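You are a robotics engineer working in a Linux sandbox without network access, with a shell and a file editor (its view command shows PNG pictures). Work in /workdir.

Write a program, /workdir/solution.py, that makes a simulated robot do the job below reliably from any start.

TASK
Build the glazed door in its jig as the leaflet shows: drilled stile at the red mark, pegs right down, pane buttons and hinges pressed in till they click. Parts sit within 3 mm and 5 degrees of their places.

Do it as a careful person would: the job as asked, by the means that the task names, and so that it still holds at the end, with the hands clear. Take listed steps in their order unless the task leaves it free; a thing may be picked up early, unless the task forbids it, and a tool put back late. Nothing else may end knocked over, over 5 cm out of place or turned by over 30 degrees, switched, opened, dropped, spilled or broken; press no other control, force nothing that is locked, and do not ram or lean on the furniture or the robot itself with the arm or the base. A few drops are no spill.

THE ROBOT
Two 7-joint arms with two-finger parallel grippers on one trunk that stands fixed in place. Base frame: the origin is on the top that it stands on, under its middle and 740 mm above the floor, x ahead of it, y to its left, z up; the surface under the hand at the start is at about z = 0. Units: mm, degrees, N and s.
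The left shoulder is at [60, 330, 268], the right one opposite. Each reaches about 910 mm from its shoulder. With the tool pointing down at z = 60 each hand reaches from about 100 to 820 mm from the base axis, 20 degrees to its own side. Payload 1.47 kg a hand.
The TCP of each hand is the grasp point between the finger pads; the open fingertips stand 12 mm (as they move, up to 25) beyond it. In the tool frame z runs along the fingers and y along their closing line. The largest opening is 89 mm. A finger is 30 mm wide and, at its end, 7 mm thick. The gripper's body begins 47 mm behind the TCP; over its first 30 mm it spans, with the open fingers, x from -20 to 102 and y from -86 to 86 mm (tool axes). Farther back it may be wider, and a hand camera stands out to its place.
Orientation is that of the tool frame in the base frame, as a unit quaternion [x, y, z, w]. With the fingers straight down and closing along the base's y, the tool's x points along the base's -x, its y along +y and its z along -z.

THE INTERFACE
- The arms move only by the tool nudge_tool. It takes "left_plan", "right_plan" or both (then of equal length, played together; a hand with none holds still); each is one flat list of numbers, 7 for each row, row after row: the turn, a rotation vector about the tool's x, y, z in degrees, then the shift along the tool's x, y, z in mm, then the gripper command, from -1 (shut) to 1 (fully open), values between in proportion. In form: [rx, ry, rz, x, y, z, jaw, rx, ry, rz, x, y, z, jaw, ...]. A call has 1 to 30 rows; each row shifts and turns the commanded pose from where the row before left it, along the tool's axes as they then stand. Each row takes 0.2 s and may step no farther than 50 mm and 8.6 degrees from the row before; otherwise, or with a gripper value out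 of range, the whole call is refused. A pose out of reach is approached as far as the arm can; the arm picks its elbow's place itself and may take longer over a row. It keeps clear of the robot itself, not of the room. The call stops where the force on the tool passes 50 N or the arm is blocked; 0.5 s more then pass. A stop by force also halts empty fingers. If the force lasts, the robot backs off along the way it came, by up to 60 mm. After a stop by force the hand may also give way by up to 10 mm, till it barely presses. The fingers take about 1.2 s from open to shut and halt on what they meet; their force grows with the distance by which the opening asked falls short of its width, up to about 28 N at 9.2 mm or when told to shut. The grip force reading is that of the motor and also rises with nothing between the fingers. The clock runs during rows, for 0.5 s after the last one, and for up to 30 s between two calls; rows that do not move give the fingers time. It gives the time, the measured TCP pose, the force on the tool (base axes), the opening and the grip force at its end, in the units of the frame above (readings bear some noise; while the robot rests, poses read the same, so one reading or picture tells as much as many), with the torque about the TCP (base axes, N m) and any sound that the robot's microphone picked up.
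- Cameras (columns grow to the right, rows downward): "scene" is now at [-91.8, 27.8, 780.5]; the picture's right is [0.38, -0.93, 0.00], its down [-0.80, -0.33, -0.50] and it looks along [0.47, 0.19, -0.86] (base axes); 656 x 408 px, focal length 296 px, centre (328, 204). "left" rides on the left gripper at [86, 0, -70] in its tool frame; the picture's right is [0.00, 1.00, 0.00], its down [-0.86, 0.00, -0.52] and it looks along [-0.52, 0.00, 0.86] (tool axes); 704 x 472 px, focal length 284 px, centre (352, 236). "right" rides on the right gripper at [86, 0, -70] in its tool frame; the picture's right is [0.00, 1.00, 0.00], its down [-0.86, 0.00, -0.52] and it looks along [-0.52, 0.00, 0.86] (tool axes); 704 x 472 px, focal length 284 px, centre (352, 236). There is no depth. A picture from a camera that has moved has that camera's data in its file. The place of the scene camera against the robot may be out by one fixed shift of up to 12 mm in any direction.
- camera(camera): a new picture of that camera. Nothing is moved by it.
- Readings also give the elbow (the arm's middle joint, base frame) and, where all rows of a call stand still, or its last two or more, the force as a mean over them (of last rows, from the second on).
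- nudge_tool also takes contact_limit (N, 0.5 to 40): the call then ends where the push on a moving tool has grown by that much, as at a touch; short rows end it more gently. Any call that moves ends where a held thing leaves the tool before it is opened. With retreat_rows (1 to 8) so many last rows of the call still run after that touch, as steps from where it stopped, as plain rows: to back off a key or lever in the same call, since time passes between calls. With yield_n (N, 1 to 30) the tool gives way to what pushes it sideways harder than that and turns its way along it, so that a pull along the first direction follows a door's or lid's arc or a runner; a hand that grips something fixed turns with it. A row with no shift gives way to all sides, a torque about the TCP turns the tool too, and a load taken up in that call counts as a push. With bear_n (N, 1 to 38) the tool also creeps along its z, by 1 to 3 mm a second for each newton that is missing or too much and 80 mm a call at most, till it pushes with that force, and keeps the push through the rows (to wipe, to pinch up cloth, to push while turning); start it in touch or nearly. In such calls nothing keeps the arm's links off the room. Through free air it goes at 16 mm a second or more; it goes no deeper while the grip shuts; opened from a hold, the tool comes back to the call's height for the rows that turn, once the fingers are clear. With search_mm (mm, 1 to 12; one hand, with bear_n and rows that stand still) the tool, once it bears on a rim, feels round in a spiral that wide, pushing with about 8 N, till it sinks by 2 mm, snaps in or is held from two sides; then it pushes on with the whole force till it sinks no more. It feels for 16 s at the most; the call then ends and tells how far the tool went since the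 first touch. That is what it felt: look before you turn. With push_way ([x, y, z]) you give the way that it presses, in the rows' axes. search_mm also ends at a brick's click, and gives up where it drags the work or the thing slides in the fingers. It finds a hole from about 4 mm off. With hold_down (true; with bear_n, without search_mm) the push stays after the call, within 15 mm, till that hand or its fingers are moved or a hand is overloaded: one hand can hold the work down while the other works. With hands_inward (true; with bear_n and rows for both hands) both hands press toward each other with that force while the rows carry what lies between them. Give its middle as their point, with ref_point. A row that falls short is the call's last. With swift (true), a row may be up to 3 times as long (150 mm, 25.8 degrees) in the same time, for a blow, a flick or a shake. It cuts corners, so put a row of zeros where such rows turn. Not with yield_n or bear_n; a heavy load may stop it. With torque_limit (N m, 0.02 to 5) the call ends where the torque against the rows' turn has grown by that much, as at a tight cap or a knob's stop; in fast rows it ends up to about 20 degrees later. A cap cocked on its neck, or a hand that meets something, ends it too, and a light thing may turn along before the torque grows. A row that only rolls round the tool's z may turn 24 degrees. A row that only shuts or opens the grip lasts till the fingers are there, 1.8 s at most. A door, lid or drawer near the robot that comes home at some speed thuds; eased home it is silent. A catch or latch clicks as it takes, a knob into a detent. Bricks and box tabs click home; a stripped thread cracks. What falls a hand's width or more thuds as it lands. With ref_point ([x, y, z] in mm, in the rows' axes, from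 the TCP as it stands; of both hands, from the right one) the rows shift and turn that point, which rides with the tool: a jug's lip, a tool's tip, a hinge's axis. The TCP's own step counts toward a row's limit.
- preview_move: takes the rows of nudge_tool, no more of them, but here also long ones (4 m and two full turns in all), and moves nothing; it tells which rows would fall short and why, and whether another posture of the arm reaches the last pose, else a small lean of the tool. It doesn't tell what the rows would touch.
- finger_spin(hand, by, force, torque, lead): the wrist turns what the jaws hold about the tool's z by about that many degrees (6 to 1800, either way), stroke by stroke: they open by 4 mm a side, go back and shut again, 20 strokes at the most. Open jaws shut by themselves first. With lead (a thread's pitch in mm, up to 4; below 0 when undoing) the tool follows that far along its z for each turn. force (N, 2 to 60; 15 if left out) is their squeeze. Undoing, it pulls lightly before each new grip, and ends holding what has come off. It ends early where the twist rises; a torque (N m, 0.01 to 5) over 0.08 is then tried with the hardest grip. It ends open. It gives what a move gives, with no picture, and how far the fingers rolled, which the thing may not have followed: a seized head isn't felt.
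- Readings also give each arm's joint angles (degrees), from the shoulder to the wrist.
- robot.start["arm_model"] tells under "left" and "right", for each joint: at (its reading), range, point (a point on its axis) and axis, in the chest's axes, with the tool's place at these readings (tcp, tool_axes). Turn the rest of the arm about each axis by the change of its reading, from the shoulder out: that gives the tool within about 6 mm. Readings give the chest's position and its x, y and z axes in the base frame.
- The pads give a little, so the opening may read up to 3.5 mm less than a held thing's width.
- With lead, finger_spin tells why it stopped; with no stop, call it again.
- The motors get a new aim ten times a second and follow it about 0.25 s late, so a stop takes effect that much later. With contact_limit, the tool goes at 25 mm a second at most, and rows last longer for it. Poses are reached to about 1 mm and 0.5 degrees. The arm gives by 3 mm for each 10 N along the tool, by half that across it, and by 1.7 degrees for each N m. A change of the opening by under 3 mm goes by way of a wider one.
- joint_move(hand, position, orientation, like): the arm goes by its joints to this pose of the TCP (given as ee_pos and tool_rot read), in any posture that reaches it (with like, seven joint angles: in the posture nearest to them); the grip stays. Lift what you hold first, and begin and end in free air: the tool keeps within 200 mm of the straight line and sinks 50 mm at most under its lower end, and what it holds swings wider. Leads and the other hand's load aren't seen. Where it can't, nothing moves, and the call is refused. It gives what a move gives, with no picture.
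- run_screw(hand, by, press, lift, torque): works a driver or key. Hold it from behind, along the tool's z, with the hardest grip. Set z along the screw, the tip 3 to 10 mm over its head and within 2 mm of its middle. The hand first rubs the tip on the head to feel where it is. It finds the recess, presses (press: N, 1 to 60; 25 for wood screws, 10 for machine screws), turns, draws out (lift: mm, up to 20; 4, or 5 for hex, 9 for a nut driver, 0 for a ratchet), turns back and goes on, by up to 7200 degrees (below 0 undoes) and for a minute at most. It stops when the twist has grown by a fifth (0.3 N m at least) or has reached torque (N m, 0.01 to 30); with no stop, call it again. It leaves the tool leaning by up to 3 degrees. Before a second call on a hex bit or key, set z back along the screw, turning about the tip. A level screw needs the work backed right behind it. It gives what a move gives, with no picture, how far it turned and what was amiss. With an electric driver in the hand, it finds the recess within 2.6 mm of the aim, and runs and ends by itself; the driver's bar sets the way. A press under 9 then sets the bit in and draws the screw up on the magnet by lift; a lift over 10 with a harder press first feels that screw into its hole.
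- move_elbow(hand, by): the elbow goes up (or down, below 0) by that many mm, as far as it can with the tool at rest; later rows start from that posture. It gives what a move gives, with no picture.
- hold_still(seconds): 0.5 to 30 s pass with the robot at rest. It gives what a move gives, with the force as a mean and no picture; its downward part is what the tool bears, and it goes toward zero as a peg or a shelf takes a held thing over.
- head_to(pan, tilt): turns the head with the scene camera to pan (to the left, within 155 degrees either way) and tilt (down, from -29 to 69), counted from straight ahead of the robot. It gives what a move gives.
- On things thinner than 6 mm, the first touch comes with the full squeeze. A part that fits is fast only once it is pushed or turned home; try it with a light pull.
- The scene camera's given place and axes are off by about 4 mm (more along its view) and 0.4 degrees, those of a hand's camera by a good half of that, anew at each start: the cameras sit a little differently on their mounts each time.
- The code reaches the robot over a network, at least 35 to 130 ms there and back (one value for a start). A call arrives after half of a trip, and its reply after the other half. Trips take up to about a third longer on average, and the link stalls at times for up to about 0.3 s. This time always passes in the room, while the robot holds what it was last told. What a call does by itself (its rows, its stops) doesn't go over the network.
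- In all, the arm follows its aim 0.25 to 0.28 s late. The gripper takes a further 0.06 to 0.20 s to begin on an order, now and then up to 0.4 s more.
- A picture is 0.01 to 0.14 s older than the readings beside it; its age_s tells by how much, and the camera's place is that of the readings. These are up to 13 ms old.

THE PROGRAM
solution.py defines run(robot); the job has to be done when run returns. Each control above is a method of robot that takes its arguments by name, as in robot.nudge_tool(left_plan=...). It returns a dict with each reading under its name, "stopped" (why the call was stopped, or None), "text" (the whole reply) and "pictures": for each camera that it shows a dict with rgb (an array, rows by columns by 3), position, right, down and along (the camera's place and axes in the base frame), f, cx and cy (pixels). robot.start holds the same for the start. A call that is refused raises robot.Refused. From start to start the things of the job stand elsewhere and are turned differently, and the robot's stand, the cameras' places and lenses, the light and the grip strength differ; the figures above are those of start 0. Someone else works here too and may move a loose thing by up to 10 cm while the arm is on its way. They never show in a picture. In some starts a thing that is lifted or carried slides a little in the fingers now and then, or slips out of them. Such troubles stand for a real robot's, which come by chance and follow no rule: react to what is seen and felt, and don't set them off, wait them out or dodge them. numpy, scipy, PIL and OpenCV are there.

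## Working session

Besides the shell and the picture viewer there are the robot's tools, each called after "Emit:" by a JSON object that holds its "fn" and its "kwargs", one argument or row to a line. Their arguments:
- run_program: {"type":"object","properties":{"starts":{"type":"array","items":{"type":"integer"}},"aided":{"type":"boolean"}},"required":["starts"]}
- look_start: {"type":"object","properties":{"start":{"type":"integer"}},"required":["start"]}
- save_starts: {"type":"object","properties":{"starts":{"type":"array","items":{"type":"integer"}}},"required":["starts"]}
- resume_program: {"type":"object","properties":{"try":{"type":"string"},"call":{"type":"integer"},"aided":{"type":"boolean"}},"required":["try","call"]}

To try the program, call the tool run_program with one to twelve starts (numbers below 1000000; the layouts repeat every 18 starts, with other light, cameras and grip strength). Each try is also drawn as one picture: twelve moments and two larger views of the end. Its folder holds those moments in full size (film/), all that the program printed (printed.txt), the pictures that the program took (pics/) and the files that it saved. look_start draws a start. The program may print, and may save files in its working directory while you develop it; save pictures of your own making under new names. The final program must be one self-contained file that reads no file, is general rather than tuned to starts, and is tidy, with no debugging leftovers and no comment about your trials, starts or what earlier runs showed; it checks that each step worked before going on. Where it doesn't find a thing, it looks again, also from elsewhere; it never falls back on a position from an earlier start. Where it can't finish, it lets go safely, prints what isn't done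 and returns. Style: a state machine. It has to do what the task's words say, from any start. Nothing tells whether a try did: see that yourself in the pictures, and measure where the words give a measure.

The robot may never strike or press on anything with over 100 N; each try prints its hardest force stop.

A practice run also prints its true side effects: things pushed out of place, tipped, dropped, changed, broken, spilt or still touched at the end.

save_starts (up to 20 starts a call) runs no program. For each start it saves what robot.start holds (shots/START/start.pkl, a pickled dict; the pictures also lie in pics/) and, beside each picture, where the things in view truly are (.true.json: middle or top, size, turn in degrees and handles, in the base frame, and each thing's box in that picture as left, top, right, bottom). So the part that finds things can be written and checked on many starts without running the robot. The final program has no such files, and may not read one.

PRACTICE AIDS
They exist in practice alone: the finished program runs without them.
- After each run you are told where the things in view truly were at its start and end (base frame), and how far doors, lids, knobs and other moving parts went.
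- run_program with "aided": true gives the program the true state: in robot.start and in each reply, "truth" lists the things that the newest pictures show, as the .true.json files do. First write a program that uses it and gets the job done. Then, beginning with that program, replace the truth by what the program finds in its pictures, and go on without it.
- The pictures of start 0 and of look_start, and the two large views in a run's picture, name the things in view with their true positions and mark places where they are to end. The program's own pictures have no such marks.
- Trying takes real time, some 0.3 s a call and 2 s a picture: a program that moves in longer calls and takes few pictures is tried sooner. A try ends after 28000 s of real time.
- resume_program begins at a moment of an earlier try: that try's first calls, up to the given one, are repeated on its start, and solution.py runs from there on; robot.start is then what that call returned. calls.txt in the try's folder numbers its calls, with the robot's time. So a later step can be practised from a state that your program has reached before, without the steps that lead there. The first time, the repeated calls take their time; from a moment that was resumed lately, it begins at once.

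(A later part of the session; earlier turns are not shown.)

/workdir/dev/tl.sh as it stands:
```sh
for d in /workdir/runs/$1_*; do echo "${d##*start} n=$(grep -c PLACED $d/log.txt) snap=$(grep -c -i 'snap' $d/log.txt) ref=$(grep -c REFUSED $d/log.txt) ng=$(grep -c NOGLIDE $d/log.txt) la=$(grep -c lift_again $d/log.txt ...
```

Emit:
{"fn": "run_program", "kwargs": {
  "starts": [72,73,74,75,76,77,78,79,80,81,82,83]
}}

```text
start 72: the program ran to its end; ended at 257 s after 161 calls; force stops 0; side effects: none; picture: runs/029_start72/film.png
truly, at the start (base frame, mm): drilled hinge stile middle [296.0, 327.0, 9.0], turned -177.0 degrees; plain stile middle [363.0, 404.0, 9.0], turned 0.0 degrees; door rail middle [133.0, 468.0, 9.0], turned -180.0 degrees; door rail middle [222.0, 564.0, 9.0], turned 7.0 degrees; long glazing bar middle [505.0, -135.0, 9.0], turned -178.0 degrees; short glazing bar middle [593.0, -226.0, 9.0], turned 7.0 degrees; corner peg middle [490.0, 257.0, 21.0], turned -90.0 degrees; frosted pane middle [244.0, -144.0, 16.0], turned -94.0 degrees; corner peg middle [490.0, 215.0, 21.0], turned -90.0 degrees; frosted pane middle [241.0, -271.0, 16.0], turned -90.0 degrees; corner peg middle [490.0, 173.0, 21.0], turned -90.0 degrees; frosted pane middle [323.0, -132.0, 16.0], turned -92.0 degrees; corner peg middle [490.0, 131.0, 21.0], turned -90.0 degrees; frosted pane middle [317.0, -264.0, 16.0], turned -87.0 degrees; pane button middle [490.0, 89.0, 17.0], turned -90.0 degrees; pane button middle [467.0, 48.0, 10.0], turned 4.0 degrees
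truly, at the end (base frame, mm): drilled hinge stile middle [407.0, 110.0, 21.0], turned -90.0 degrees; plain stile middle [253.0, 110.0, 21.0], turned 90.0 degrees; door rail middle [46.0, 426.0, 9.0], turned 176.0 degrees; door rail middle [330.0, 226.0, 21.0], turned 0.0 degrees; long glazing bar middle [505.0, -135.0, 9.0], turned -178.0 degrees; short glazing bar middle [593.0, -226.0, 9.0], turned 7.0 degrees; frosted pane middle [244.0, -144.0, 16.0], turned -94.0 degrees; frosted pane middle [241.0, -271.0, 16.0], turned -90.0 degrees; frosted pane middle [323.0, -132.0, 16.0], turned -92.0 degrees; frosted pane middle [317.0, -264.0, 16.0], turned -87.0 degrees; pane button middle [490.0, 89.0, 17.0], turned -90.0 degrees; pane button middle [467.0, 48.0, 10.0], turned 4.0 degrees; pane button middle [467.0, 3.0, 10.0], turned -109.0 degrees; pane button middle [490.0, -37.0, 17.0], turned -90.0 degrees; cup hinge middle [415.0, 501.0, 31.0], turned 17.0 degrees; cup hinge middle [525.0, 537.0, 31.0], turned -170.0 degrees
Not done: rail, peg, peg, peg, peg, long

start 73: the program ran to its end; ended at 1088 s after 1419 calls; force stops 0; side effects: none; picture: runs/029_start73/film.png
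truly, at the start (base frame, mm): drilled hinge stile middle [272.0, 266.0, 9.0], turned 0.0 degrees; plain stile middle [293.0, 344.0, 9.0], turned -1.0 degrees; door rail middle [159.0, 442.0, 9.0], turned -9.0 degrees; door rail middle [433.0, 632.0, 9.0], turned -174.0 degrees; long glazing bar middle [347.0, -231.0, 9.0], turned -85.0 degrees; short glazing bar middle [471.0, -236.0, 9.0], turned 34.0 degrees; corner peg middle [440.0, 207.0, 21.0], turned -90.0 degrees; frosted pane middle [191.0, -189.0, 16.0], turned -90.0 degrees; corner peg middle [440.0, 165.0, 21.0], turned -90.0 degrees; frosted pane middle [189.0, -321.0, 16.0], turned -87.0 degrees; corner peg middle [440.0, 123.0, 21.0], turned -90.0 degrees; frosted pane middle [274.0, -193.0, 16.0], turned -87.0 degrees; corner peg middle [440.0, 81.0, 21.0], turned -90.0 degrees; frosted pane middle [264.0, -326.0, 16.0], turned -89.0 degrees; pane button middle [440.0, 39.0, 17.0], turned -90.0 degrees; pane button middle [440.0, -3.0, 17.0], turned -90.0 degrees
truly, at the end (base frame, mm): drilled hinge stile middle [357.0, 60.0, 21.0], turned -90.0 degrees; plain stile middle [203.0, 60.0, 21.0], turned 90.0 degrees; door rail middle [280.0, 177.0, 21.0], turned 0.0 degrees; door rail middle [280.0, -57.0, 21.0], turned -180.0 degrees; long glazing bar middle [280.0, 60.0, 21.0], turned -90.0 degrees; short glazing bar middle [280.0, 60.0, 21.0], turned -180.0 degrees; corner peg middle [200.0, 180.0, 29.0], turned -100.0 degrees; frosted pane middle [313.0, 7.0, 27.0], turned -90.0 degrees; corner peg middle [360.0, 180.0, 29.0], turned -146.0 degrees; frosted pane middle [248.0, 9.0, 27.0], turned -90.0 degrees; corner peg middle [200.0, -60.0, 29.0], turned -101.0 degrees; frosted pane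 middle [312.0, 111.0, 27.0], turned -90.0 degrees; corner peg middle [360.0, -60.0, 29.0], turned -101.0 degrees; frosted pane middle [249.0, 112.0, 27.0], turned -90.0 degrees; pane button middle [312.0, 167.0, 33.0], turned -75.0 degrees; pane button middle [248.0, 167.0, 33.0], turned -74.0 degrees

start 74: the program ran to its end; ended at 941 s after 707 calls; force stops 0; side effects: none; picture: runs/029_start74/film.png
truly, at the start (base frame, mm): drilled hinge stile middle [274.0, 267.0, 9.0], turned 0.0 degrees; plain stile middle [323.0, 337.0, 9.0], turned 0.0 degrees; door rail middle [251.0, 411.0, 9.0], turned 5.0 degrees; door rail middle [306.0, 580.0, 9.0], turned 120.0 degrees; long glazing bar middle [351.0, -245.0, 9.0], turned -92.0 degrees; short glazing bar middle [402.0, -209.0, 9.0], turned -94.0 degrees; corner peg middle [440.0, 207.0, 21.0], turned -90.0 degrees; frosted pane middle [193.0, -183.0, 16.0], turned -95.0 degrees; corner peg middle [440.0, 165.0, 21.0], turned -90.0 degrees; frosted pane middle [204.0, -314.0, 16.0], turned -83.0 degrees; corner peg middle [440.0, 123.0, 21.0], turned -90.0 degrees; frosted pane middle [280.0, -184.0, 16.0], turned -93.0 degrees; corner peg middle [440.0, 81.0, 21.0], turned -90.0 degrees; frosted pane middle [280.0, -329.0, 16.0], turned -91.0 degrees; pane button middle [440.0, 39.0, 17.0], turned -90.0 degrees; pane button middle [440.0, -3.0, 17.0], turned -90.0 degrees
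truly, at the end (base frame, mm): drilled hinge stile middle [357.0, 60.0, 21.0], turned -90.0 degrees; plain stile middle [203.0, 60.0, 21.0], turned 90.0 degrees; door rail middle [280.0, 177.0, 21.0], turned 0.0 degrees; door rail middle [280.0, -57.0, 21.0], turned 180.0 degrees; long glazing bar middle [280.0, 60.0, 21.0], turned -90.0 degrees; short glazing bar middle [280.0, 60.0, 21.0], turned 0.0 degrees; corner peg middle [200.0, 180.0, 29.0], turned -101.0 degrees; frosted pane middle [311.0, 8.0, 27.0], turned -90.0 degrees; corner peg middle [360.0, 181.0, 29.0], turned -79.0 degrees; frosted pane middle [248.0, 112.0, 27.0], turned 90.0 degrees; corner peg middle [200.0, -60.0, 29.0], turned -100.0 degrees; frosted pane middle [312.0, 113.0, 27.0], turned -90.0 degrees; corner peg middle [360.0, -60.0, 29.0], turned -101.0 degrees; frosted pane middle [248.0, 8.0, 27.0], turned -90.0 degrees; pane button middle [312.0, 167.0, 33.0], turned -59.0 degrees; pane button middle [248.0, 167.0, 33.0], turned -74.0 degrees

start 75: the program ran to its end; ended at 814 s after 460 calls; force stops 0; side effects: none; picture: runs/029_start75/film.png
truly, at the start (base frame, mm): drilled hinge stile middle [254.0, 262.0, 9.0], turned 3.0 degrees; plain stile middle [292.0, 351.0, 9.0], turned -2.0 degrees; door rail middle [240.0, 422.0, 9.0], turned -1.0 degrees; long glazing bar middle [358.0, -267.0, 9.0], turned -92.0 degrees; short glazing bar middle [517.0, -288.0, 9.0], turned -120.0 degrees; corner peg middle [440.0, 207.0, 21.0], turned -90.0 degrees; frosted pane middle [205.0, -181.0, 16.0], turned -90.0 degrees; corner peg middle [440.0, 165.0, 21.0], turned -90.0 degrees; frosted pane middle [207.0, -324.0, 16.0], turned -90.0 degrees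; corner peg middle [440.0, 123.0, 21.0], turned -90.0 degrees; frosted pane middle [279.0, -189.0, 16.0], turned -90.0 degrees; corner peg middle [440.0, 81.0, 21.0], turned -90.0 degrees; frosted pane middle [282.0, -327.0, 16.0], turned -89.0 degrees; pane button middle [440.0, 39.0, 17.0], turned -90.0 degrees; pane button middle [414.0, -14.0, 10.0], turned 24.0 degrees; pane button middle [408.0, -54.0, 10.0], turned -119.0 degrees
truly, at the end (base frame, mm): drilled hinge stile middle [357.0, 61.0, 21.0], turned -90.0 degrees; plain stile middle [203.0, 60.0, 21.0], turned 90.0 degrees; door rail middle [280.0, 178.0, 21.0], turned 0.0 degrees; door rail middle [280.0, -57.0, 21.0], turned -180.0 degrees; long glazing bar middle [279.0, 60.0, 24.0], turned -89.0 degrees; short glazing bar middle [281.0, 60.0, 33.0], turned 0.0 degrees; corner peg middle [200.0, 180.0, 29.0], turned -101.0 degrees; frosted pane middle [205.0, -181.0, 16.0], turned -90.0 degrees; corner peg middle [360.0, 180.0, 29.0], turned -124.0 degrees; frosted pane middle [207.0, -324.0, 16.0], turned -90.0 degrees; corner peg middle [200.0, -60.0, 29.0], turned -101.0 degrees; frosted pane middle [279.0, -189.0, 16.0], turned -90.0 degrees; corner peg middle [360.0, -59.0, 29.0], turned -100.0 degrees; frosted pane middle [282.0, -327.0, 16.0], turned -89.0 degrees; pane button middle [440.0, 39.0, 17.0], turned -90.0 degrees; pane button middle [414.0, -14.0, 10.0], turned 24.0 degrees
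Not done: short bar, pane, pane, pane, p

start 76: the program ran to its end; ended at 890 s after 505 calls; force stops 1, the hardest at 50 N; side effects: none; picture: runs/029_start76/film.png
truly, at the start (base frame, mm): drilled hinge stile middle [330.0, -131.0, 9.0], turned -132.0 degrees; plain stile middle [289.0, -70.0, 9.0], turned 45.0 degrees; door rail middle [198.0, -58.0, 9.0], turned 45.0 degrees; door rail middle [124.0, -36.0, 9.0], turned 46.0 degrees; long glazing bar middle [782.0, -654.0, 9.0], turned -131.0 degrees; short glazing bar middle [831.0, -402.0, 9.0], turned -47.0 degrees; corner peg middle [483.0, -73.0, 21.0], turned -45.0 degrees; frosted pane middle [583.0, -531.0, 16.0], turned -46.0 degrees; corner peg middle [513.0, -103.0, 21.0], turned -45.0 degrees; frosted pane middle [685.0, -606.0, 16.0], turned -42.0 degrees; corner peg middle [542.0, -132.0, 21.0], turned -45.0 degrees; frosted pane middle [649.0, -467.0, 16.0], turned -45.0 degrees; corner peg middle [572.0, -162.0, 21.0], turned -45.0 degrees; frosted pane middle [742.0, -560.0, 16.0], turned -45.0 degrees; pane button middle [602.0, -192.0, 17.0], turned -45.0 degrees; pane button middle [631.0, -221.0, 17.0], turned -45.0 degrees
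truly, at the end (base frame, mm): drilled hinge stile middle [528.0, -235.0, 21.0], turned -45.0 degrees; plain stile middle [419.0, -345.0, 21.0], turned 135.0 degrees; door rail middle [391.0, -207.0, 21.0], turned 45.0 degrees; door rail middle [556.0, -373.0, 21.0], turned -135.0 degrees; long glazing bar middle [474.0, -290.0, 21.0], turned -45.0 degrees; short glazing bar middle [474.0, -290.0, 21.0], turned -135.0 degrees; frosted pane middle [534.0, -304.0, 27.0], turned -45.0 degrees; frosted pane middle [414.0, -277.0, 27.0], turned -45.0 degrees; frosted pane middle [459.0, -231.0, 27.0], turned -45.0 degrees; frosted pane middle [488.0, -349.0, 27.0], turned -45.0 degrees; pane button middle [420.0, -192.0, 33.0], turned -1.0 degrees; pane button middle [375.0, -237.0, 33.0], turned 16.0 degrees; pane button middle [572.0, -343.0, 33.0], turned -29.0 degrees; pane button middle [527.0, -389.0, 33.0], turned 149.0 degrees; cup hinge middle [488.0, -187.0, 49.0], turned -45.0 degrees; cup hinge middle [576.0, -275.0, 49.0], turned -45.0 degrees

start 77: the program ran to its end; ended at 865 s after 587 calls; force stops 0; side effects: none; picture: runs/029_start77/film.png
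truly, at the start (base frame, mm): drilled hinge stile middle [357.0, 317.0, 9.0], turned 180.0 degrees; plain stile middle [474.0, 402.0, 9.0], turned 0.0 degrees; door rail middle [219.0, 497.0, 9.0], turned 33.0 degrees; door rail middle [394.0, 624.0, 9.0], turned -66.0 degrees; long glazing bar middle [403.0, -220.0, 9.0], turned -89.0 degrees; short glazing bar middle [525.0, -310.0, 9.0], turned 101.0 degrees; corner peg middle [490.0, 257.0, 21.0], turned -90.0 degrees; frosted pane middle [247.0, -143.0, 16.0], turned -91.0 degrees; corner peg middle [490.0, 215.0, 21.0], turned -90.0 degrees; frosted pane middle [241.0, -277.0, 16.0], turned -97.0 degrees; corner peg middle [490.0, 173.0, 21.0], turned -90.0 degrees; frosted pane middle [329.0, -139.0, 16.0], turned -90.0 degrees; corner peg middle [490.0, 131.0, 21.0], turned -90.0 degrees; frosted pane middle [321.0, -263.0, 16.0], turned -88.0 degrees; pane button middle [490.0, 89.0, 17.0], turned -90.0 degrees; pane button middle [490.0, 47.0, 17.0], turned -90.0 degrees
truly, at the end (base frame, mm): drilled hinge stile middle [407.0, 110.0, 21.0], turned -90.0 degrees; plain stile middle [253.0, 110.0, 21.0], turned 90.0 degrees; door rail middle [330.0, 227.0, 21.0], turned 0.0 degrees; door rail middle [330.0, -7.0, 21.0], turned -180.0 degrees; long glazing bar middle [330.0, 110.0, 21.0], turned -90.0 degrees; short glazing bar middle [330.0, 110.0, 21.0], turned -180.0 degrees; corner peg middle [250.0, 230.0, 29.0], turned -56.0 degrees; frosted pane middle [363.0, 59.0, 27.0], turned -90.0 degrees; corner peg middle [410.0, 230.0, 29.0], turned -146.0 degrees; frosted pane middle [298.0, 58.0, 27.0], turned -89.0 degrees; corner peg middle [250.0, -10.0, 29.0], turned -96.0 degrees; frosted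 pane middle [363.0, 163.0, 27.0], turned -91.0 degrees; corner peg middle [410.0, -10.0, 29.0], turned -101.0 degrees; frosted pane middle [298.0, 163.0, 27.0], turned -90.0 degrees; pane button middle [362.0, 217.0, 33.0], turned -43.0 degrees; pane button middle [298.0, 217.0, 33.0], turned -44.0 degrees

start 78: the program ran to its end; ended at 1022 s after 734 calls; force stops 0; side effects: none; picture: runs/029_start78/film.png
truly, at the start (base frame, mm): drilled hinge stile middle [274.0, 332.0, 9.0], turned 0.0 degrees; plain stile middle [355.0, 396.0, 9.0], turned 0.0 degrees; door rail middle [353.0, 464.0, 9.0], turned -1.0 degrees; door rail middle [290.0, 558.0, 9.0], turned 1.0 degrees; long glazing bar middle [412.0, -252.0, 9.0], turned 94.0 degrees; short glazing bar middle [556.0, -181.0, 9.0], turned 48.0 degrees; corner peg middle [490.0, 257.0, 21.0], turned -90.0 degrees; frosted pane middle [245.0, -146.0, 16.0], turned -98.0 degrees; corner peg middle [490.0, 215.0, 21.0], turned -90.0 degrees; frosted pane middle [241.0, -271.0, 16.0], turned -90.0 degrees; corner peg middle [490.0, 173.0, 21.0], turned -90.0 degrees; frosted pane middle [329.0, -139.0, 16.0], turned -90.0 degrees; corner peg middle [490.0, 131.0, 21.0], turned -90.0 degrees; frosted pane middle [312.0, -271.0, 16.0], turned -87.0 degrees; pane button middle [490.0, 89.0, 17.0], turned -90.0 degrees; pane button middle [490.0, 47.0, 17.0], turned -90.0 degrees
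truly, at the end (base frame, mm): drilled hinge stile middle [407.0, 110.0, 21.0], turned -90.0 degrees; plain stile middle [253.0, 110.0, 21.0], turned 90.0 degrees; door rail middle [330.0, 227.0, 21.0], turned 0.0 degrees; door rail middle [330.0, -7.0, 21.0], turned 180.0 degrees; long glazing bar middle [330.0, 110.0, 21.0], turned 90.0 degrees; short glazing bar middle [330.0, 110.0, 21.0], turned 180.0 degrees; corner peg middle [250.0, 230.0, 29.0], turned -56.0 degrees; frosted pane middle [363.0, 58.0, 27.0], turned -90.0 degrees; corner peg middle [410.0, 230.0, 29.0], turned -56.0 degrees; frosted pane middle [298.0, 57.0, 27.0], turned -89.0 degrees; corner peg middle [250.0, -10.0, 29.0], turned -101.0 degrees; frosted pane middle [362.0, 163.0, 27.0], turned -90.0 degrees; corner peg middle [410.0, -10.0, 29.0], turned -101.0 degrees; frosted pane middle [298.0, 161.0, 27.0], turned -90.0 degrees; pane button middle [362.0, 217.0, 33.0], turned -58.0 degrees; pane button middle [298.0, 217.0, 33.0], turned -44.0 degrees

start 79: the program ran to its end; ended at 928 s after 558 calls; force stops 0; side effects: none; picture: runs/029_start79/film.png
truly, at the start (base frame, mm): drilled hinge stile middle [378.0, -159.0, 9.0], turned 45.0 degrees; plain stile middle [318.0, -97.0, 9.0], turned 47.0 degrees; door rail middle [100.0, -91.0, 9.0], turned -149.0 degrees; door rail middle [243.0, -444.0, 9.0], turned 143.0 degrees; long glazing bar middle [784.0, -482.0, 9.0], turned -56.0 degrees; short glazing bar middle [908.0, -353.0, 9.0], turned -178.0 degrees; corner peg middle [518.0, -108.0, 21.0], turned -45.0 degrees; frosted pane middle [623.0, -570.0, 16.0], turned -41.0 degrees; corner peg middle [548.0, -138.0, 21.0], turned -45.0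 degrees; frosted pane middle [715.0, -659.0, 16.0], turned -44.0 degrees; corner peg middle [578.0, -168.0, 21.0], turned -45.0 degrees; frosted pane middle [679.0, -514.0, 16.0], turned -53.0 degrees; corner peg middle [607.0, -197.0, 21.0], turned -45.0 degrees; frosted pane middle [782.0, -602.0, 16.0], turned -51.0 degrees; pane button middle [621.0, -247.0, 10.0], turned -110.0 degrees; pane button middle [667.0, -257.0, 17.0], turned -45.0 degrees
truly, at the end (base frame, mm): drilled hinge stile middle [564.0, -271.0, 21.0], turned -45.0 degrees; plain stile middle [455.0, -380.0, 21.0], turned 135.0 degrees; door rail middle [592.0, -409.0, 21.0], turned -135.0 degrees; door rail middle [426.0, -243.0, 21.0], turned 45.0 degrees; long glazing bar middle [510.0, -326.0, 21.0], turned -45.0 degrees; short glazing bar middle [509.0, -325.0, 21.0], turned 45.0 degrees; frosted pane middle [569.0, -340.0, 27.0], turned -45.0 degrees; frosted pane middle [451.0, -311.0, 27.0], turned -45.0 degrees; frosted pane middle [495.0, -265.0, 27.0], turned -45.0 degrees; frosted pane middle [524.0, -385.0, 27.0], turned -46.0 degrees; pane button middle [456.0, -227.0, 33.0], turned 15.0 degrees; pane button middle [411.0, -273.0, 33.0], turned 30.0 degrees; cup hinge middle [524.0, -222.0, 49.0], turned -45.0 degrees; cup hinge middle [612.0, -310.0, 49.0], turned -45.0 degrees

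start 80: the program ran to its end; ended at 715 s after 513 calls; force stops 0; side effects: none; picture: runs/029_start80/film.png
truly, at the start (base frame, mm): drilled hinge stile middle [307.0, 320.0, 9.0], turned -2.0 degrees; plain stile middle [270.0, 390.0, 9.0], turned 178.0 degrees; door rail middle [328.0, 463.0, 9.0], turned 2.0 degrees; door rail middle [331.0, 571.0, 9.0], turned 171.0 degrees; long glazing bar middle [456.0, -236.0, 9.0], turned -91.0 degrees; short glazing bar middle [540.0, -211.0, 9.0], turned -128.0 degrees; corner peg middle [490.0, 257.0, 21.0], turned -90.0 degrees; frosted pane middle [241.0, -139.0, 16.0], turned -90.0 degrees; corner peg middle [490.0, 215.0, 21.0], turned -90.0 degrees; frosted pane middle [240.0, -266.0, 16.0], turned -87.0 degrees; corner peg middle [490.0, 173.0, 21.0], turned -90.0 degrees; frosted pane middle [329.0, -139.0, 16.0], turned -90.0 degrees; corner peg middle [490.0, 131.0, 21.0], turned -90.0 degrees; frosted pane middle [329.0, -271.0, 16.0], turned -90.0 degrees; pane button middle [490.0, 89.0, 17.0], turned -90.0 degrees; pane button middle [490.0, 47.0, 17.0], turned -90.0 degrees
truly, at the end (base frame, mm): drilled hinge stile middle [407.0, 111.0, 21.0], turned -90.0 degrees; plain stile middle [253.0, 110.0, 21.0], turned 90.0 degrees; door rail middle [330.0, 228.0, 21.0], turned 0.0 degrees; door rail middle [330.0, -7.0, 21.0], turned -180.0 degrees; long glazing bar middle [330.0, 110.0, 21.0], turned -90.0 degrees; short glazing bar middle [330.0, 110.0, 21.0], turned -180.0 degrees; corner peg middle [250.0, 230.0, 29.0], turned -56.0 degrees; frosted pane middle [362.0, 59.0, 27.0], turned -90.0 degrees; corner peg middle [410.0, 230.0, 29.0], turned -146.0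 degrees; frosted pane middle [297.0, 162.0, 27.0], turned -90.0 degrees; corner peg middle [250.0, -10.0, 29.0], turned -101.0 degrees; frosted pane middle [362.0, 163.0, 27.0], turned -90.0 degrees; corner peg middle [410.0, -10.0, 29.0], turned -101.0 degrees; frosted pane middle [298.0, 58.0, 27.0], turned -90.0 degrees; pane button middle [362.0, 218.0, 33.0], turned -76.0 degrees; pane button middle [298.0, 218.0, 33.0], turned -79.0 degrees

start 81: the program ran to its end; ended at 957 s after 661 calls; force stops 0; side effects: none; picture: runs/029_start81/film.png
truly, at the start (base frame, mm): drilled hinge stile middle [305.0, 270.0, 9.0], turned 0.0 degrees; plain stile middle [293.0, 339.0, 9.0], turned 2.0 degrees; door rail middle [326.0, 445.0, 9.0], turned 3.0 degrees; door rail middle [274.0, 616.0, 9.0], turned 138.0 degrees; long glazing bar middle [458.0, -287.0, 9.0], turned 122.0 degrees; short glazing bar middle [354.0, -278.0, 9.0], turned 91.0 degrees; corner peg middle [440.0, 207.0, 21.0], turned -90.0 degrees; frosted pane middle [187.0, -182.0, 16.0], turned -89.0 degrees; corner peg middle [440.0, 165.0, 21.0], turned -90.0 degrees; frosted pane middle [202.0, -316.0, 16.0], turned -88.0 degrees; corner peg middle [440.0, 123.0, 21.0], turned -90.0 degrees; frosted pane middle [266.0, -184.0, 16.0], turned -95.0 degrees; corner peg middle [440.0, 81.0, 21.0], turned -90.0 degrees; frosted pane middle [279.0, -321.0, 16.0], turned -90.0 degrees; pane button middle [440.0, 39.0, 17.0], turned -90.0 degrees; pane button middle [440.0, -3.0, 17.0], turned -90.0 degrees
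truly, at the end (base frame, mm): drilled hinge stile middle [357.0, 60.0, 21.0], turned -90.0 degrees; plain stile middle [203.0, 60.0, 21.0], turned 90.0 degrees; door rail middle [280.0, 178.0, 21.0], turned 0.0 degrees; door rail middle [280.0, -57.0, 21.0], turned 180.0 degrees; long glazing bar middle [281.0, 59.0, 21.0], turned -90.0 degrees; short glazing bar middle [281.0, 59.0, 21.0], turned 180.0 degrees; corner peg middle [200.0, 180.0, 29.0], turned -101.0 degrees; frosted pane middle [313.0, 7.0, 27.0], turned -90.0 degrees; corner peg middle [360.0, 180.0, 29.0], turned -56.0 degrees; frosted pane middle [248.0, 104.0, 30.0], turned 90.0 degrees; corner peg middle [200.0, -60.0, 29.0], turned -101.0 degrees; frosted pane middle [313.0, 112.0, 27.0], turned -90.0 degrees; frosted pane middle [249.0, 114.0, 34.0], turned -90.0 degrees; pane button middle [440.0, 39.0, 17.0], turned -90.0 degrees; pane button middle [440.0, -3.0, 17.0], turned -90.0 degrees; pane button middle [440.0, -45.0, 17.0], turned -90.0 degrees
Not done: pane, pane, pane button, pane

start 82: the program ran to its end; ended at 955 s after 851 calls; force stops 0; side effects: none; picture: runs/029_start82/film.png
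truly, at the start (base frame, mm): drilled hinge stile middle [319.0, 213.0, 9.0], turned -3.0 degrees; plain stile middle [289.0, 297.0, 9.0], turned 2.0 degrees; door rail middle [320.0, 377.0, 9.0], turned 0.0 degrees; door rail middle [397.0, 541.0, 9.0], turned -108.0 degrees; long glazing bar middle [399.0, -313.0, 9.0], turned -89.0 degrees; short glazing bar middle [532.0, -311.0, 9.0], turned 81.0 degrees; corner peg middle [490.0, 157.0, 21.0], turned -90.0 degrees; frosted pane middle [239.0, -245.0, 16.0], turned -94.0 degrees; corner peg middle [490.0, 115.0, 21.0], turned -90.0 degrees; frosted pane middle [239.0, -362.0, 16.0], turned -87.0 degrees; corner peg middle [490.0, 73.0, 21.0], turned -90.0 degrees; frosted pane middle [327.0, -244.0, 16.0], turned -96.0 degrees; corner peg middle [490.0, 31.0, 21.0], turned -90.0 degrees; frosted pane middle [327.0, -379.0, 16.0], turned -93.0 degrees; pane button middle [465.0, -11.0, 12.0], turned 85.0 degrees; pane button middle [490.0, -53.0, 17.0], turned -90.0 degrees
truly, at the end (base frame, mm): drilled hinge stile middle [407.0, 10.0, 21.0], turned -90.0 degrees; plain stile middle [253.0, 10.0, 21.0], turned 90.0 degrees; door rail middle [330.0, 127.0, 21.0], turned 0.0 degrees; door rail middle [330.0, -107.0, 21.0], turned 180.0 degrees; long glazing bar middle [330.0, 10.0, 21.0], turned -90.0 degrees; short glazing bar middle [330.0, 10.0, 21.0], turned 180.0 degrees; corner peg middle [250.0, 130.0, 29.0], turned -57.0 degrees; frosted pane middle [362.0, -42.0, 27.0], turned -90.0 degrees; corner peg middle [410.0, 130.0, 29.0], turned -124.0 degrees; frosted pane middle [297.0, 62.0, 27.0], turned -90.0 degrees; corner peg middle [250.0, -110.0, 29.0], turned -124.0 degrees; frosted pane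 middle [362.0, 63.0, 27.0], turned -90.0 degrees; corner peg middle [410.0, -110.0, 29.0], turned -101.0 degrees; frosted pane middle [298.0, -42.0, 27.0], turned -90.0 degrees; pane button middle [298.0, -97.0, 33.0], turned -177.0 degrees; pane button middle [362.0, 117.0, 33.0], turned -44.0 degrees

start 83: the program ran to its end; ended at 830 s after 581 calls; force stops 0; side effects: none; picture: runs/029_start83/film.png
truly, at the start (base frame, mm): drilled hinge stile middle [288.0, 283.0, 9.0], turned 180.0 degrees; plain stile middle [295.0, 353.0, 9.0], turned 3.0 degrees; door rail middle [291.0, 428.0, 9.0], turned 1.0 degrees; door rail middle [162.0, 512.0, 9.0], turned 12.0 degrees; long glazing bar middle [354.0, -267.0, 9.0], turned -85.0 degrees; short glazing bar middle [458.0, -282.0, 9.0], turned 128.0 degrees; corner peg middle [440.0, 207.0, 21.0], turned -90.0 degrees; frosted pane middle [202.0, -194.0, 16.0], turned -93.0 degrees; corner peg middle [440.0, 165.0, 21.0], turned -90.0 degrees; frosted pane middle [197.0, -318.0, 16.0], turned -87.0 degrees; corner peg middle [440.0, 123.0, 21.0], turned -90.0 degrees; frosted pane middle [279.0, -189.0, 16.0], turned -90.0 degrees; corner peg middle [440.0, 81.0, 21.0], turned -90.0 degrees; frosted pane middle [282.0, -320.0, 16.0], turned -90.0 degrees; pane button middle [440.0, 39.0, 17.0], turned -90.0 degrees; pane button middle [440.0, -3.0, 17.0], turned -90.0 degrees
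truly, at the end (base frame, mm): drilled hinge stile middle [357.0, 60.0, 21.0], turned -90.0 degrees; plain stile middle [203.0, 60.0, 21.0], turned 90.0 degrees; door rail middle [280.0, 178.0, 21.0], turned 0.0 degrees; door rail middle [280.0, -57.0, 21.0], turned 180.0 degrees; long glazing bar middle [280.0, 61.0, 21.0], turned -90.0 degrees; short glazing bar middle [281.0, 60.0, 21.0], turned 180.0 degrees; corner peg middle [200.0, 180.0, 29.0], turned -101.0 degrees; frosted pane middle [312.0, 8.0, 27.0], turned -90.0 degrees; corner peg middle [360.0, 180.0, 29.0], turned -54.0 degrees; frosted pane middle [248.0, 9.0, 27.0], turned -90.0 degrees; corner peg middle [200.0, -60.0, 29.0], turned -103.0 degrees; frosted pane middle [313.0, 112.0, 27.0], turned -90.0 degrees; corner peg middle [360.0, -60.0, 29.0], turned -100.0 degrees; frosted pane middle [249.0, 112.0, 27.0], turned -90.0 degrees; pane button middle [312.0, 168.0, 33.0], turned -120.0 degrees; pane button middle [248.0, 168.0, 33.0], turned -75.0 degrees
```

```bash
cd /workdir && sh dev/tl.sh 029 60 | cut -c1-700; cat dev/lg.sh; ls runs/029_start72 | head -20
```

```text
72 n=3 snap=0 ref=0 ng=0 la=0 rail: isn't where it was;
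73 n=20 snap=6 ref=9 ng=0 la=0 rail: isn't where it was;4 rail: no way to the rail;
74 n=20 snap=6 ref=0 ng=0 la=2 pane: SLIP;pane: isn't in the fingers as it should be;
75 n=9 snap=0 ref=0 ng=1 la=6 2 short bar: doesn't go into its place;
76 n=20 snap=6 ref=0 ng=0 la=1 
77 n=20 snap=6 ref=0 ng=0 la=0 drilled stile: isn't in the fingers as it should be;plain stile: isn't where it was;rail: isn't in the fingers as it should be;
78 n=20 snap=6 ref=0 ng=0 la=0 7 hinge: isn't where it was;
79 n=20 snap=6 ref=2 ng=1 la=0 rail: isn't where it was;rail: no way to the rail;
80 n=20 snap=6 ref=0 ng=0 la=0 
81 n=12 snap=0 ref=0 ng=0 la=0 plain stile: isn't where it was;pane: isn't right down;pane: SLIP;6 pane: no way to press the pane;
82 n=20 snap=6 ref=0 ng=0 la=2 hinge: SLIP;
83 n=20 snap=6 ref=2 ng=0 la=0 
#!/bin/bash
# lg.sh RUN FROMPATTERN N [width] : compact log from first match
awk -v p="$2" '$0~p{f=1} f' /workdir/runs/$1/log.txt | grep -v " pic " | tr -s ' ' | sed -E 's/\[ /[/g; s/ \]/]/g; s/, / /g; s/ t[0-9.]+ r[0-9]+//; s/stops so far[^|]*\|?//; s/\(the readings are from after the stop\)//; s/; the commanded pose is now the measured one//; s/it found no way there; nothing moved//' | head -$3 | cut -c1-${4:-170}
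calls.txt
dbg.pkl
film
film.png
first.pkl
insp.pkl
log.txt
pics
printed.txt
solution.py
state134.pkl
state157.pkl
state38.pkl
state57.pkl
state75.pkl
views.pkl
```

```bash
cd /workdir && cat src/h_job.py
```

```text
from g_planning import *
# --------------------------------------------------------------------------- the job

STEADY_HOLD = (1, 0.3, 0.5, 0.3, 0.8, 0.3)
UPRIGHT_HOLD = (0.3, 0.3, 0.7, 0, 0, 0)
SLIPPED_HOLD = (6, 0.3, 5, 0.3, 10, 0.3)
MOST_TURN_IN_HAND = 25.0
DOWN_WITHIN = 1.3
TRIES_FOR_A_PART = 16
TRIES_WITH_ONE_GRIP = 3


def wiggle(size, yaw):
    """A level path that goes to and fro along the door's sides and its diagonals."""
    spokes = [(1, 0), (0, 1), (0.8, 0.8), (0.8, -0.8)]
    path = [np.multiply(spoke, part) for spoke in spokes for part in (1, 1, 0, -1, -1, 0)] + [(0, 0)] * 4
    return size * np.array(path) @ rz(yaw)[:2, :2].T


class Job:
    """The state machine: each state is a method that returns the next one."""

    def __init__(self, robot):
        self.cell = Cell(robot)
        self.plan, self.gripped, self.held, self.seat = None, None, None, None
        self.failed, self.tries, self.misses, self.clicks, self.last_seen = [], 0, 0, 0, None

    def work(self, state):
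        while state:
            try:
                state = state()
            except (Trouble, self.cell.robot.Refused) as trouble:
                print(f"{state.__name__}: {trouble}")
                self.tries += 1
                if state in (self.give_up, self.finish):
                    return
                state = self.recover if self.tries < TRIES_FOR_A_PART else self.give_up

    def open_goals(self):
        filled = [id(part.goal) for part in self.cell.parts]
        return [(kind, goal) for kind in STEPS for goal in kind.goals if id(goal) not in filled]

    def forget(self, part):
        if part in self.cell.parts:
            self.cell.parts.remove(part)
        self.plan, self.last_seen = None, part.middle

    def load(self):
        """Points on the held part and the fingers, in the tool frame."""
        return np.vstack([apply(self.held, self.plan.part.kind.shape.points[::3]),
                          finger_points(self.plan.arm.opening)])

    def lift(self):
        """Raise the held part just clear of everything, first drawing it away from anything tall."""
        arm, cell, load = self.plan.arm, self.cell, self.load()
        terrain, low = Terrain(cell.things(self.plan.part), 12), Space(arm, cell.low_things(self.plan.part))
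        for distance, yaw in itertools.product(range(0, 130, 10), ALL_ROUND):
            tool = pose(rz(yaw) @ (distance, 0, 3)) @ arm.aim
            height = cell.lifts(tool[None], load, terrain)[0]
            if height < HIGHEST_LIFT and (not distance or low.distances(apply(tool, load), 5).min() > 0):
                return arm.slide(raised(arm.aim, 3), tool, raised(tool, max(height, 0)), pace=8, rest=1)
        return arm.slide(raised(arm.aim, LYING_HEIGHT + HEADROOM), contact_limit=10)

    # ----- measurements

    def jig_views(self):
        """Views that may show the jig: first from the hands, then from the turning head."""
        robot = self.cell.robot
        yield [arm.look() for arm in self.cell.arms]
        for tilt, pan in itertools.product((62, 45), (0, -35, 35, -70, 70)):
            robot.head_to(pan=pan, tilt=tilt)
            yield [View(robot.camera(camera="scene")["pictures"]["scene"])]

    def sight_part(self):
        """Look at the part that is about to be picked up; gives how far it is from where it was."""
        part, search = self.plan.part, self.cell.search(self.plan.arm)
        evidence = search.evidence(part.kind, [other for other in self.cell.parts if other is not part])
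        yaws = (0, 180) if part.level and len(part.kind.twins) == 1 else (0,)
        guesses = [pose(part.pose[:3, 0] * (shift, shift, 0)) @ part.pose @ pose(turn=rz(yaw))
                   for shift in (0, -4, 4) for yaw in yaws]
        sightings = [search.judge(part.kind, guess, evidence, 0.3, 0.45) for guess in guesses]
        seen = max(filter(None, sightings), key=lambda sighting: sighting.worth, default=None)
        if seen is None:
            dbg(search.view, [part])
            raise Trouble(f"the {part.kind.name} isn't where it was")
        log('sight', P(inverse(part.pose) @ seen.pose), round(float(seen.worth), 2))
        part.pose = pose(seen.pose[:3, 3], part.pose[:3, :3]) if part.kind.round and part.level else seen.pose
        dbg(search.view, [part])
        return max(gap(part.pose, self.plan.pick.place))

    def sight_held(self):
        """Look at how the part sits in the fingers; gives the view.

        The camera sees little of a round part's tilt, so that is only doubted after it has been pushed.
        """
        plan, arm, kind = self.plan, self.plan.arm, self.plan.part.kind
        if not (arm.holds and abs(arm.opening - plan.grasp.width) < 4.5):
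            raise Trouble(f"the {plan.part.kind.name} isn't in the fingers as it should be")
        view = arm.look()

        def fit_near(x, z, tilt, freedom, spreads):
            guess = moved(pose(pads), np.array([x, 0, z, 0, tilt, 0])) @ pose(-pads) @ self.gripped
            return Fit(kind.shape, guess, views, freedom, spreads, floor=-np.inf)

        views, pads, axis = [view.from_tool()], UP * (tip_of(arm.opening) - 8), -self.gripped[::2, 2]
        if kind.round:
            fit = fit_near(0, 0, 0, UPRIGHT_HOLD, (2, 1))
            slipped = best_fit(fit_near(*(axis * slide), tilt, UPRIGHT_HOLD, (2, 1)) for slide in np.arange(-3, 8, 1.5)
                               for tilt in (range(-24, 25, 3) if self.misses else [0]))
        else:
            fit = best_fit(fit_near(x, 0, 0, STEADY_HOLD, (3, 2, 1)) for x in (0, -1.3, 1.3))
            guesses = [(x, *rest) for x in (0, -4, 4, -9, 9) for rest in ((0, 0), (5, 0), (0, -12), (0, 12))]
            if fit.score < 0.4:
                guesses += itertools.product((0, -8, 8), (0, 8), (25, -25, 40, -40, 55, -55, 70, -70))
            slipped = max((fit_near(*guess, SLIPPED_HOLD, (6, 3, 2, 1)) for guess in guesses),
                          key=lambda other: other.score * np.sqrt(other.share))
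        if slipped.score > fit.score + 0.08:
            log('SLID', P(slipped.pose @ inverse(self.gripped)), '%.2f %.2f' % (fit.score, slipped.score))
            fit, self.gripped = slipped, slipped.pose
        log('held', P(fit.pose @ plan.grasp.tool), '%.2f %.2f' % (fit.score, slipped.score))
        self.held, plan.part.pose = fit.pose, view.tool @ fit.pose
        dbg(view, [plan.part])
        if gap(inverse(self.held), plan.grasp.tool)[1] > MOST_TURN_IN_HAND:
            raise Trouble(f"the {kind.name} has turned in the fingers")
        return view

    def seat_of(self, view):
        """Where the held part has to go, allowing for how the parts that take it really lie."""
        plan, cell = self.plan, self.cell
        hosts = [part for part in cell.parts if part.goal is not None and part.kind.tone == "wood"]
        if plan.goal is None or not len(plan.part.kind.anchors):
            return plan.put.place
        anchors, shifts = apply(plan.put.place, plan.part.kind.anchors), []
        for anchor in anchors:
            host = min(hosts, key=lambda part: part.kind.shape.distance(apply(inverse(part.pose), [anchor]))[0])
            fit = Fit(host.kind.shape, host.nominal, [view], (1, 1, 0, 0, 0, 0.3), (3, 2, 1), cell.things(host),
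                      FACE - 10)
            shifts.append(apply(fit.pose @ inverse(host.nominal), anchor) - anchor)
        log('   host', *[s[:2].round(1) for s in shifts])
        arms = (anchors - anchors.mean(0)) * (1, 1, 0)
        turn = np.degrees(np.cross(arms, shifts)[:, 2].sum() / ((arms ** 2).sum() + 4000))
        return moved(plan.put.place, np.r_[np.clip(np.mean(shifts, 0)[:2], -1, 1), 0, 0, 0, turn])

    def sight_seat(self):
        """Look at the held part and its place; gives the tool's pose with the part down."""
        self.seat = self.seat_of(self.sight_held())
        return self.tool_when_down()

    def tool_when_down(self):
        return raised(self.seat @ inverse(self.held), self.shortfall())

    def shortfall(self):
        """How far the held part is above its place when the fingertips meet the door or the jig."""
        tips = apply(self.seat @ inverse(self.held), finger_points(self.plan.arm.opening))[:, 2].min()
        return 0.0 if self.plan.goal is None else max(self.plan.grasp.overlap, BED - tips)

    def entry_height(self):
        """How far above its place the held part is clear of everything."""
        plan = self.plan
        space, points = self.cell.space(plan.arm, plan.part), apply(plan.put.place, plan.part.kind.shape.points)
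        return 2 + next((up for up in range(4, 50) if space.distances(points + up * UP, 5).min() > 3), 50)

    # ----- states

    def set_up(self):
        """Find the jig, gauge both hand cameras on it, and look over the bench."""
        cell = self.cell
        jig = next(filter(None, (best_fit(map(find_jig, views)) for views in self.jig_views())), None)
        if jig is None:
            return self.give_up
        cell.jig = raised(jig.pose, -jig.pose[2, 3])
        near, far = sorted(cell.arms, key=lambda arm: length(arm.shoulder - cell.jig[:3, 3]))
        cell.calibrate(near, True)
        cell.calibrate(far, False)
        self.last_seen = apply(cell.jig, (100, 0, 0))
        cell.survey(self.last_seen, 380, [BUTTONS])
        return self.find_parts

    def find_parts(self):
        """Look for whatever is missing, however it may lie."""
        for distance in (300, 380, 240):
            self.cell.survey(self.last_seen, distance, STEPS)
        return self.choose

    def choose(self):
        """Take the next goal in the leaflet's order, a part for it, and a way to bring it there."""
        cell, self.plan = self.cell, None
        if not self.open_goals():
            return self.finish
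        self.tries += 1
        kind, goal = self.open_goals()[0]
        loose = [part for part in cell.parts if part.kind is kind and part.goal is None]
        for part in sorted(loose, key=lambda part: (not part.level, gap(part.pose, cell.jig @ goal)[0])):
            doubtful = part.worth < INSPECTED and (self.failed or not part.level) and not cell.in_rack(part)
            if doubtful and not cell.inspect(part):
                self.forget(part)
                raise Trouble(f"the {kind.name} isn't where it seemed to be")
            if length(way_to_foot(part.middle)) < NEAR_FOOT:
                cell.park(*cell.arms)
            self.plan = Planner(cell, part, goal, self.failed).best()
            if self.plan and self.tries <= TRIES_FOR_A_PART:
                return self.approach
        return self.give_up

    def approach(self):
        """Bring the open fingers over the part, and see that it is still there."""
        plan, arm = self.plan, self.plan.arm
        plan.part.pose, self.held, self.misses = plan.pick.place, None, 0
        self.cell.take_turn(arm)
        arm.grip(plan.pick.opening)
        if not self.cell.travel(arm, plan.pick.joints, plan.pick.hover):
            raise Trouble(f"no way to the {plan.part.kind.name}")
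        if self.sight_part() > 4:
            return self.choose
        tool = plan.part.pose @ plan.grasp.tool
        arm.slide(pose(24 * way_out(tool)) @ tool, pace=10, rest=2)
        return self.pick

    def pick(self):
        """Grip the part and lift it."""
        plan, arm = self.plan, self.plan.arm
        self.sight_part()
        tool = plan.part.pose @ plan.grasp.tool
        if not arm.slide(raised(tool, -0.7), pace=5, contact_limit=5) and gap(arm.pose, tool)[0] > 2.5:
            arm.refused += [] if arm.stopped else [tool]
            raise Trouble(f"the fingers don't get down beside the {plan.part.kind.name}")
        arm.grip(plan.grasp.width - 10)
        self.held = self.gripped = pose(apply(inverse(arm.pose), tool[:3, 3]) * (1, 0, 1)) @ inverse(plan.grasp.tool)
        self.lift()
        return self.carry

    def carry(self):
        """Bring the part over its place."""
        plan, arm, cell = self.plan, self.plan.arm, self.cell
        self.sight_held()
        load, terrain = self.load(), Terrain(cell.things(plan.part), 12)
        if not cell.glide(arm, plan.put.place @ inverse(self.held), load, terrain):
            log('NOGLIDE')
            arm.slide(raised(arm.aim, 30))
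            if not cell.travel(arm, plan.put.joints, plan.put.hover, plan.part, load[::3]):
                raise Trouble(f"no way to carry the {plan.part.kind.name}")
        return self.line_up

    def line_up(self):
        """Lower the part to just above its place."""
        self.plan.arm.slide(raised(self.sight_seat(), self.entry_height()), pace=8, rest=2)
        return self.insert

    def insert(self):
        """Lower the part till it touches; a pane, which the fingers can't follow in, till it is well centred."""
        plan, arm = self.plan, self.plan.arm
        tool, self.clicks = self.sight_seat(), arm.clicks
        for shift in range(4 if plan.part.kind is PANES else 1):
            if shift:
                arm.slide(raised(arm.aim, 3 + shift))
            arm.slide(raised(tool, arm.aim[2, 3] - tool[2, 3]), raised(tool, -4), pace=2.5, contact_limit=3)
            log('short', arm.pose[:3, 3] - tool[:3, 3])
            if length((arm.pose - tool)[:2, 3]) < 0.8:
                break
        return self.let_go if plan.goal is None or plan.part.kind is PANES else self.push_home

    def push_home(self):
        """Feel the part into its place, and push it down or till it clicks."""
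        plan, arm, kind = self.plan, self.plan.arm, self.plan.part.kind
        tool, clicks, yaw = self.tool_when_down(), self.clicks, yaw_of(self.seat)
        feeling = [dict(force=max(kind.snap, 10), search_mm=2 + self.misses), dict(force=4, path=wiggle(2, yaw))]
        for way in 2 * (feeling if kind.round or kind.snap else feeling[::-1]):
            if arm.holds and arm.clicks == clicks and arm.pose[2, 3] - tool[2, 3] > DOWN_WITHIN:
                arm.bear(**way)
                log('short' + 'SW'['path' in way], arm.pose[:3, 3] - tool[:3, 3])
        for force in (kind.snap, 1.4 * kind.snap):
            if force and arm.holds and arm.clicks == clicks and -2 < (arm.pose - tool)[2, 3] / DOWN_WITHIN < 3:
                arm.bear(force)
                log('shortP', arm.pose[:3, 3] - tool[:3, 3])
        if kind.snap:
            return self.let_go if arm.clicks > clicks else self.lift_again
        self.sight_held()
        proud = apply(inverse(self.seat) @ plan.part.pose, kind.shape.corners)[:, 2] - kind.shape.corners[:, 2]
        log('proud %.1f' % proud.max())
        down = arm.pose[2, 3] - tool[2, 3] < 2 * DOWN_WITHIN and (kind.press or proud.max() < 3.5 + self.shortfall())
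        return self.let_go if down else self.lift_again

    def lift_again(self):
        """The part hasn't gone home: lift it for another try."""
        self.misses += 1
        if self.misses == TRIES_WITH_ONE_GRIP:
            raise Trouble(f"the {self.plan.part.kind.name} doesn't go into its place")
        self.lift()
        return self.line_up

    def let_go(self):
        plan, arm = self.plan, self.plan.arm
        arm.grip(plan.put.opening)
        self.held, plan.part.pose = None, self.seat
        arm.slide(pose(HOVER * way_out(arm.aim)) @ arm.aim, pace=12, rest=1)
        if plan.goal is None:
            return self.look_again
        return self.press if plan.part.kind.press else self.check

    def press(self):
        """Press on the part with shut fingers, rubbing it in if need be, and feel that it is right down."""
        arm, part = self.plan.arm, self.plan.part
        top = apply(self.seat, UP * part.kind.shape.corners[:, 2].max())
        spot = Planner(self.cell, part, None, []).pressing(arm, top)
        arm.grip(0)
        if not (spot and self.cell.travel(arm, spot.joints, spot.hover)):
            raise Trouble(f"no way to press the {part.kind.name}")
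        arm.slide(raised(spot.tool, 22), pace=10)
        arm.slide(raised(spot.tool, -4), pace=4, contact_limit=3)
        for size in (0, 2, 3.5, 5):
            log('top', arm.pose[2, 3] - spot.tool[2, 3])
            arm.bear(part.kind.press, wiggle(size, yaw_of(self.seat)) if size else STILL)
            if arm.pose[2, 3] - spot.tool[2, 3] < DOWN_WITHIN:
                break
        proud = arm.pose[2, 3] - spot.tool[2, 3]
        log('top', proud)
        arm.slide(spot.hover, pace=12)
        arm.grip(self.plan.pick.opening)
        if abs(proud) > 2 * DOWN_WITHIN:
            raise Trouble(f"the {part.kind.name} isn't right down")
        return self.check

    def check(self):
        """See that the part sits in its place, if need be from elsewhere. One that has clicked is fast anyway."""
        plan, part, cell = self.plan, self.plan.part, self.cell
        for again in (False, True):
            views = [search.view for search in cell.look_twice(part.middle, 220)] if again else [plan.arm.look()]
            fit = Fit(part.kind.shape, self.seat, views, FLAT, (3, 2, 1), cell.things(part), BED + 1)
            if fit.score > 0.35 and gap(fit.pose, plan.put.place)[0] < 2.8:
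                break
            log('RECHECK', P(inverse(plan.put.place) @ fit.pose), '%.2f %.2f' % (fit.score, fit.share))
            if again and not part.kind.snap:
                raise Trouble(f"the {part.kind.name} doesn't sit in its place")
        log('PLACED', part.kind.name, P(inverse(plan.put.place) @ fit.pose), '%.2f %.2f' % (fit.score, fit.share))
        part.pose, part.goal, part.nominal = fit.pose, plan.goal, plan.put.place
        self.failed, self.tries = [], 0
        for arm in self.cell.arms:
            arm.refused.clear()
        return self.choose

    def recover(self):
        """After a setback: set down what is held, or back off and look for the part anew."""
        plan = self.plan
        if plan is None:
            return self.set_up if self.last_seen is None else self.find_parts
        arm = plan.arm
        self.failed.append(plan)
        if self.held is not None:
            plan.part.pose = arm.pose @ self.held
        if arm.holds and self.held is not None:
            self.lift()
            grasp = Grasp(inverse(self.held), arm.opening)
            put = Planner(self.cell, plan.part, None, []).put_aside(arm, grasp)
            self.plan = Plan(arm, plan.part, grasp, plan.pick, put, None, 0)
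            return self.carry if put else self.give_up
        self.held = None
        arm.grip(max(arm.opening, plan.grasp.width + RELEASE))
        arm.slide(raised(arm.aim, max(105 - arm.aim[2, 3], 10)), pace=8, rest=1)
        return self.look_again

    def look_again(self):
        """Look closely at where the part was last, and farther afield if it isn't there."""
        part, self.plan = self.plan.part, None
        if self.cell.in_rack(part) or not self.cell.inspect(part):
            self.forget(part)
        return self.find_parts

    def give_up(self):
        """Set down whatever is held, and tell what is left."""
        print("Not done:", ", ".join(kind.name for kind, _ in self.open_goals()))
        for arm in self.cell.arms:
            if arm.holds:
                arm.slide(raised(arm.aim, -arm.aim[2, 3]), pace=4, contact_limit=3)
                arm.grip(arm.opening + RELEASE)
                arm.slide(raised(arm.aim, HOVER))
        return self.finish if self.cell.jig is not None else None

    def finish(self):
        """Take both hands clear."""
        self.cell.park(*self.cell.arms)


def run(robot):
    job = Job(robot)
    job.work(job.set_up)
```

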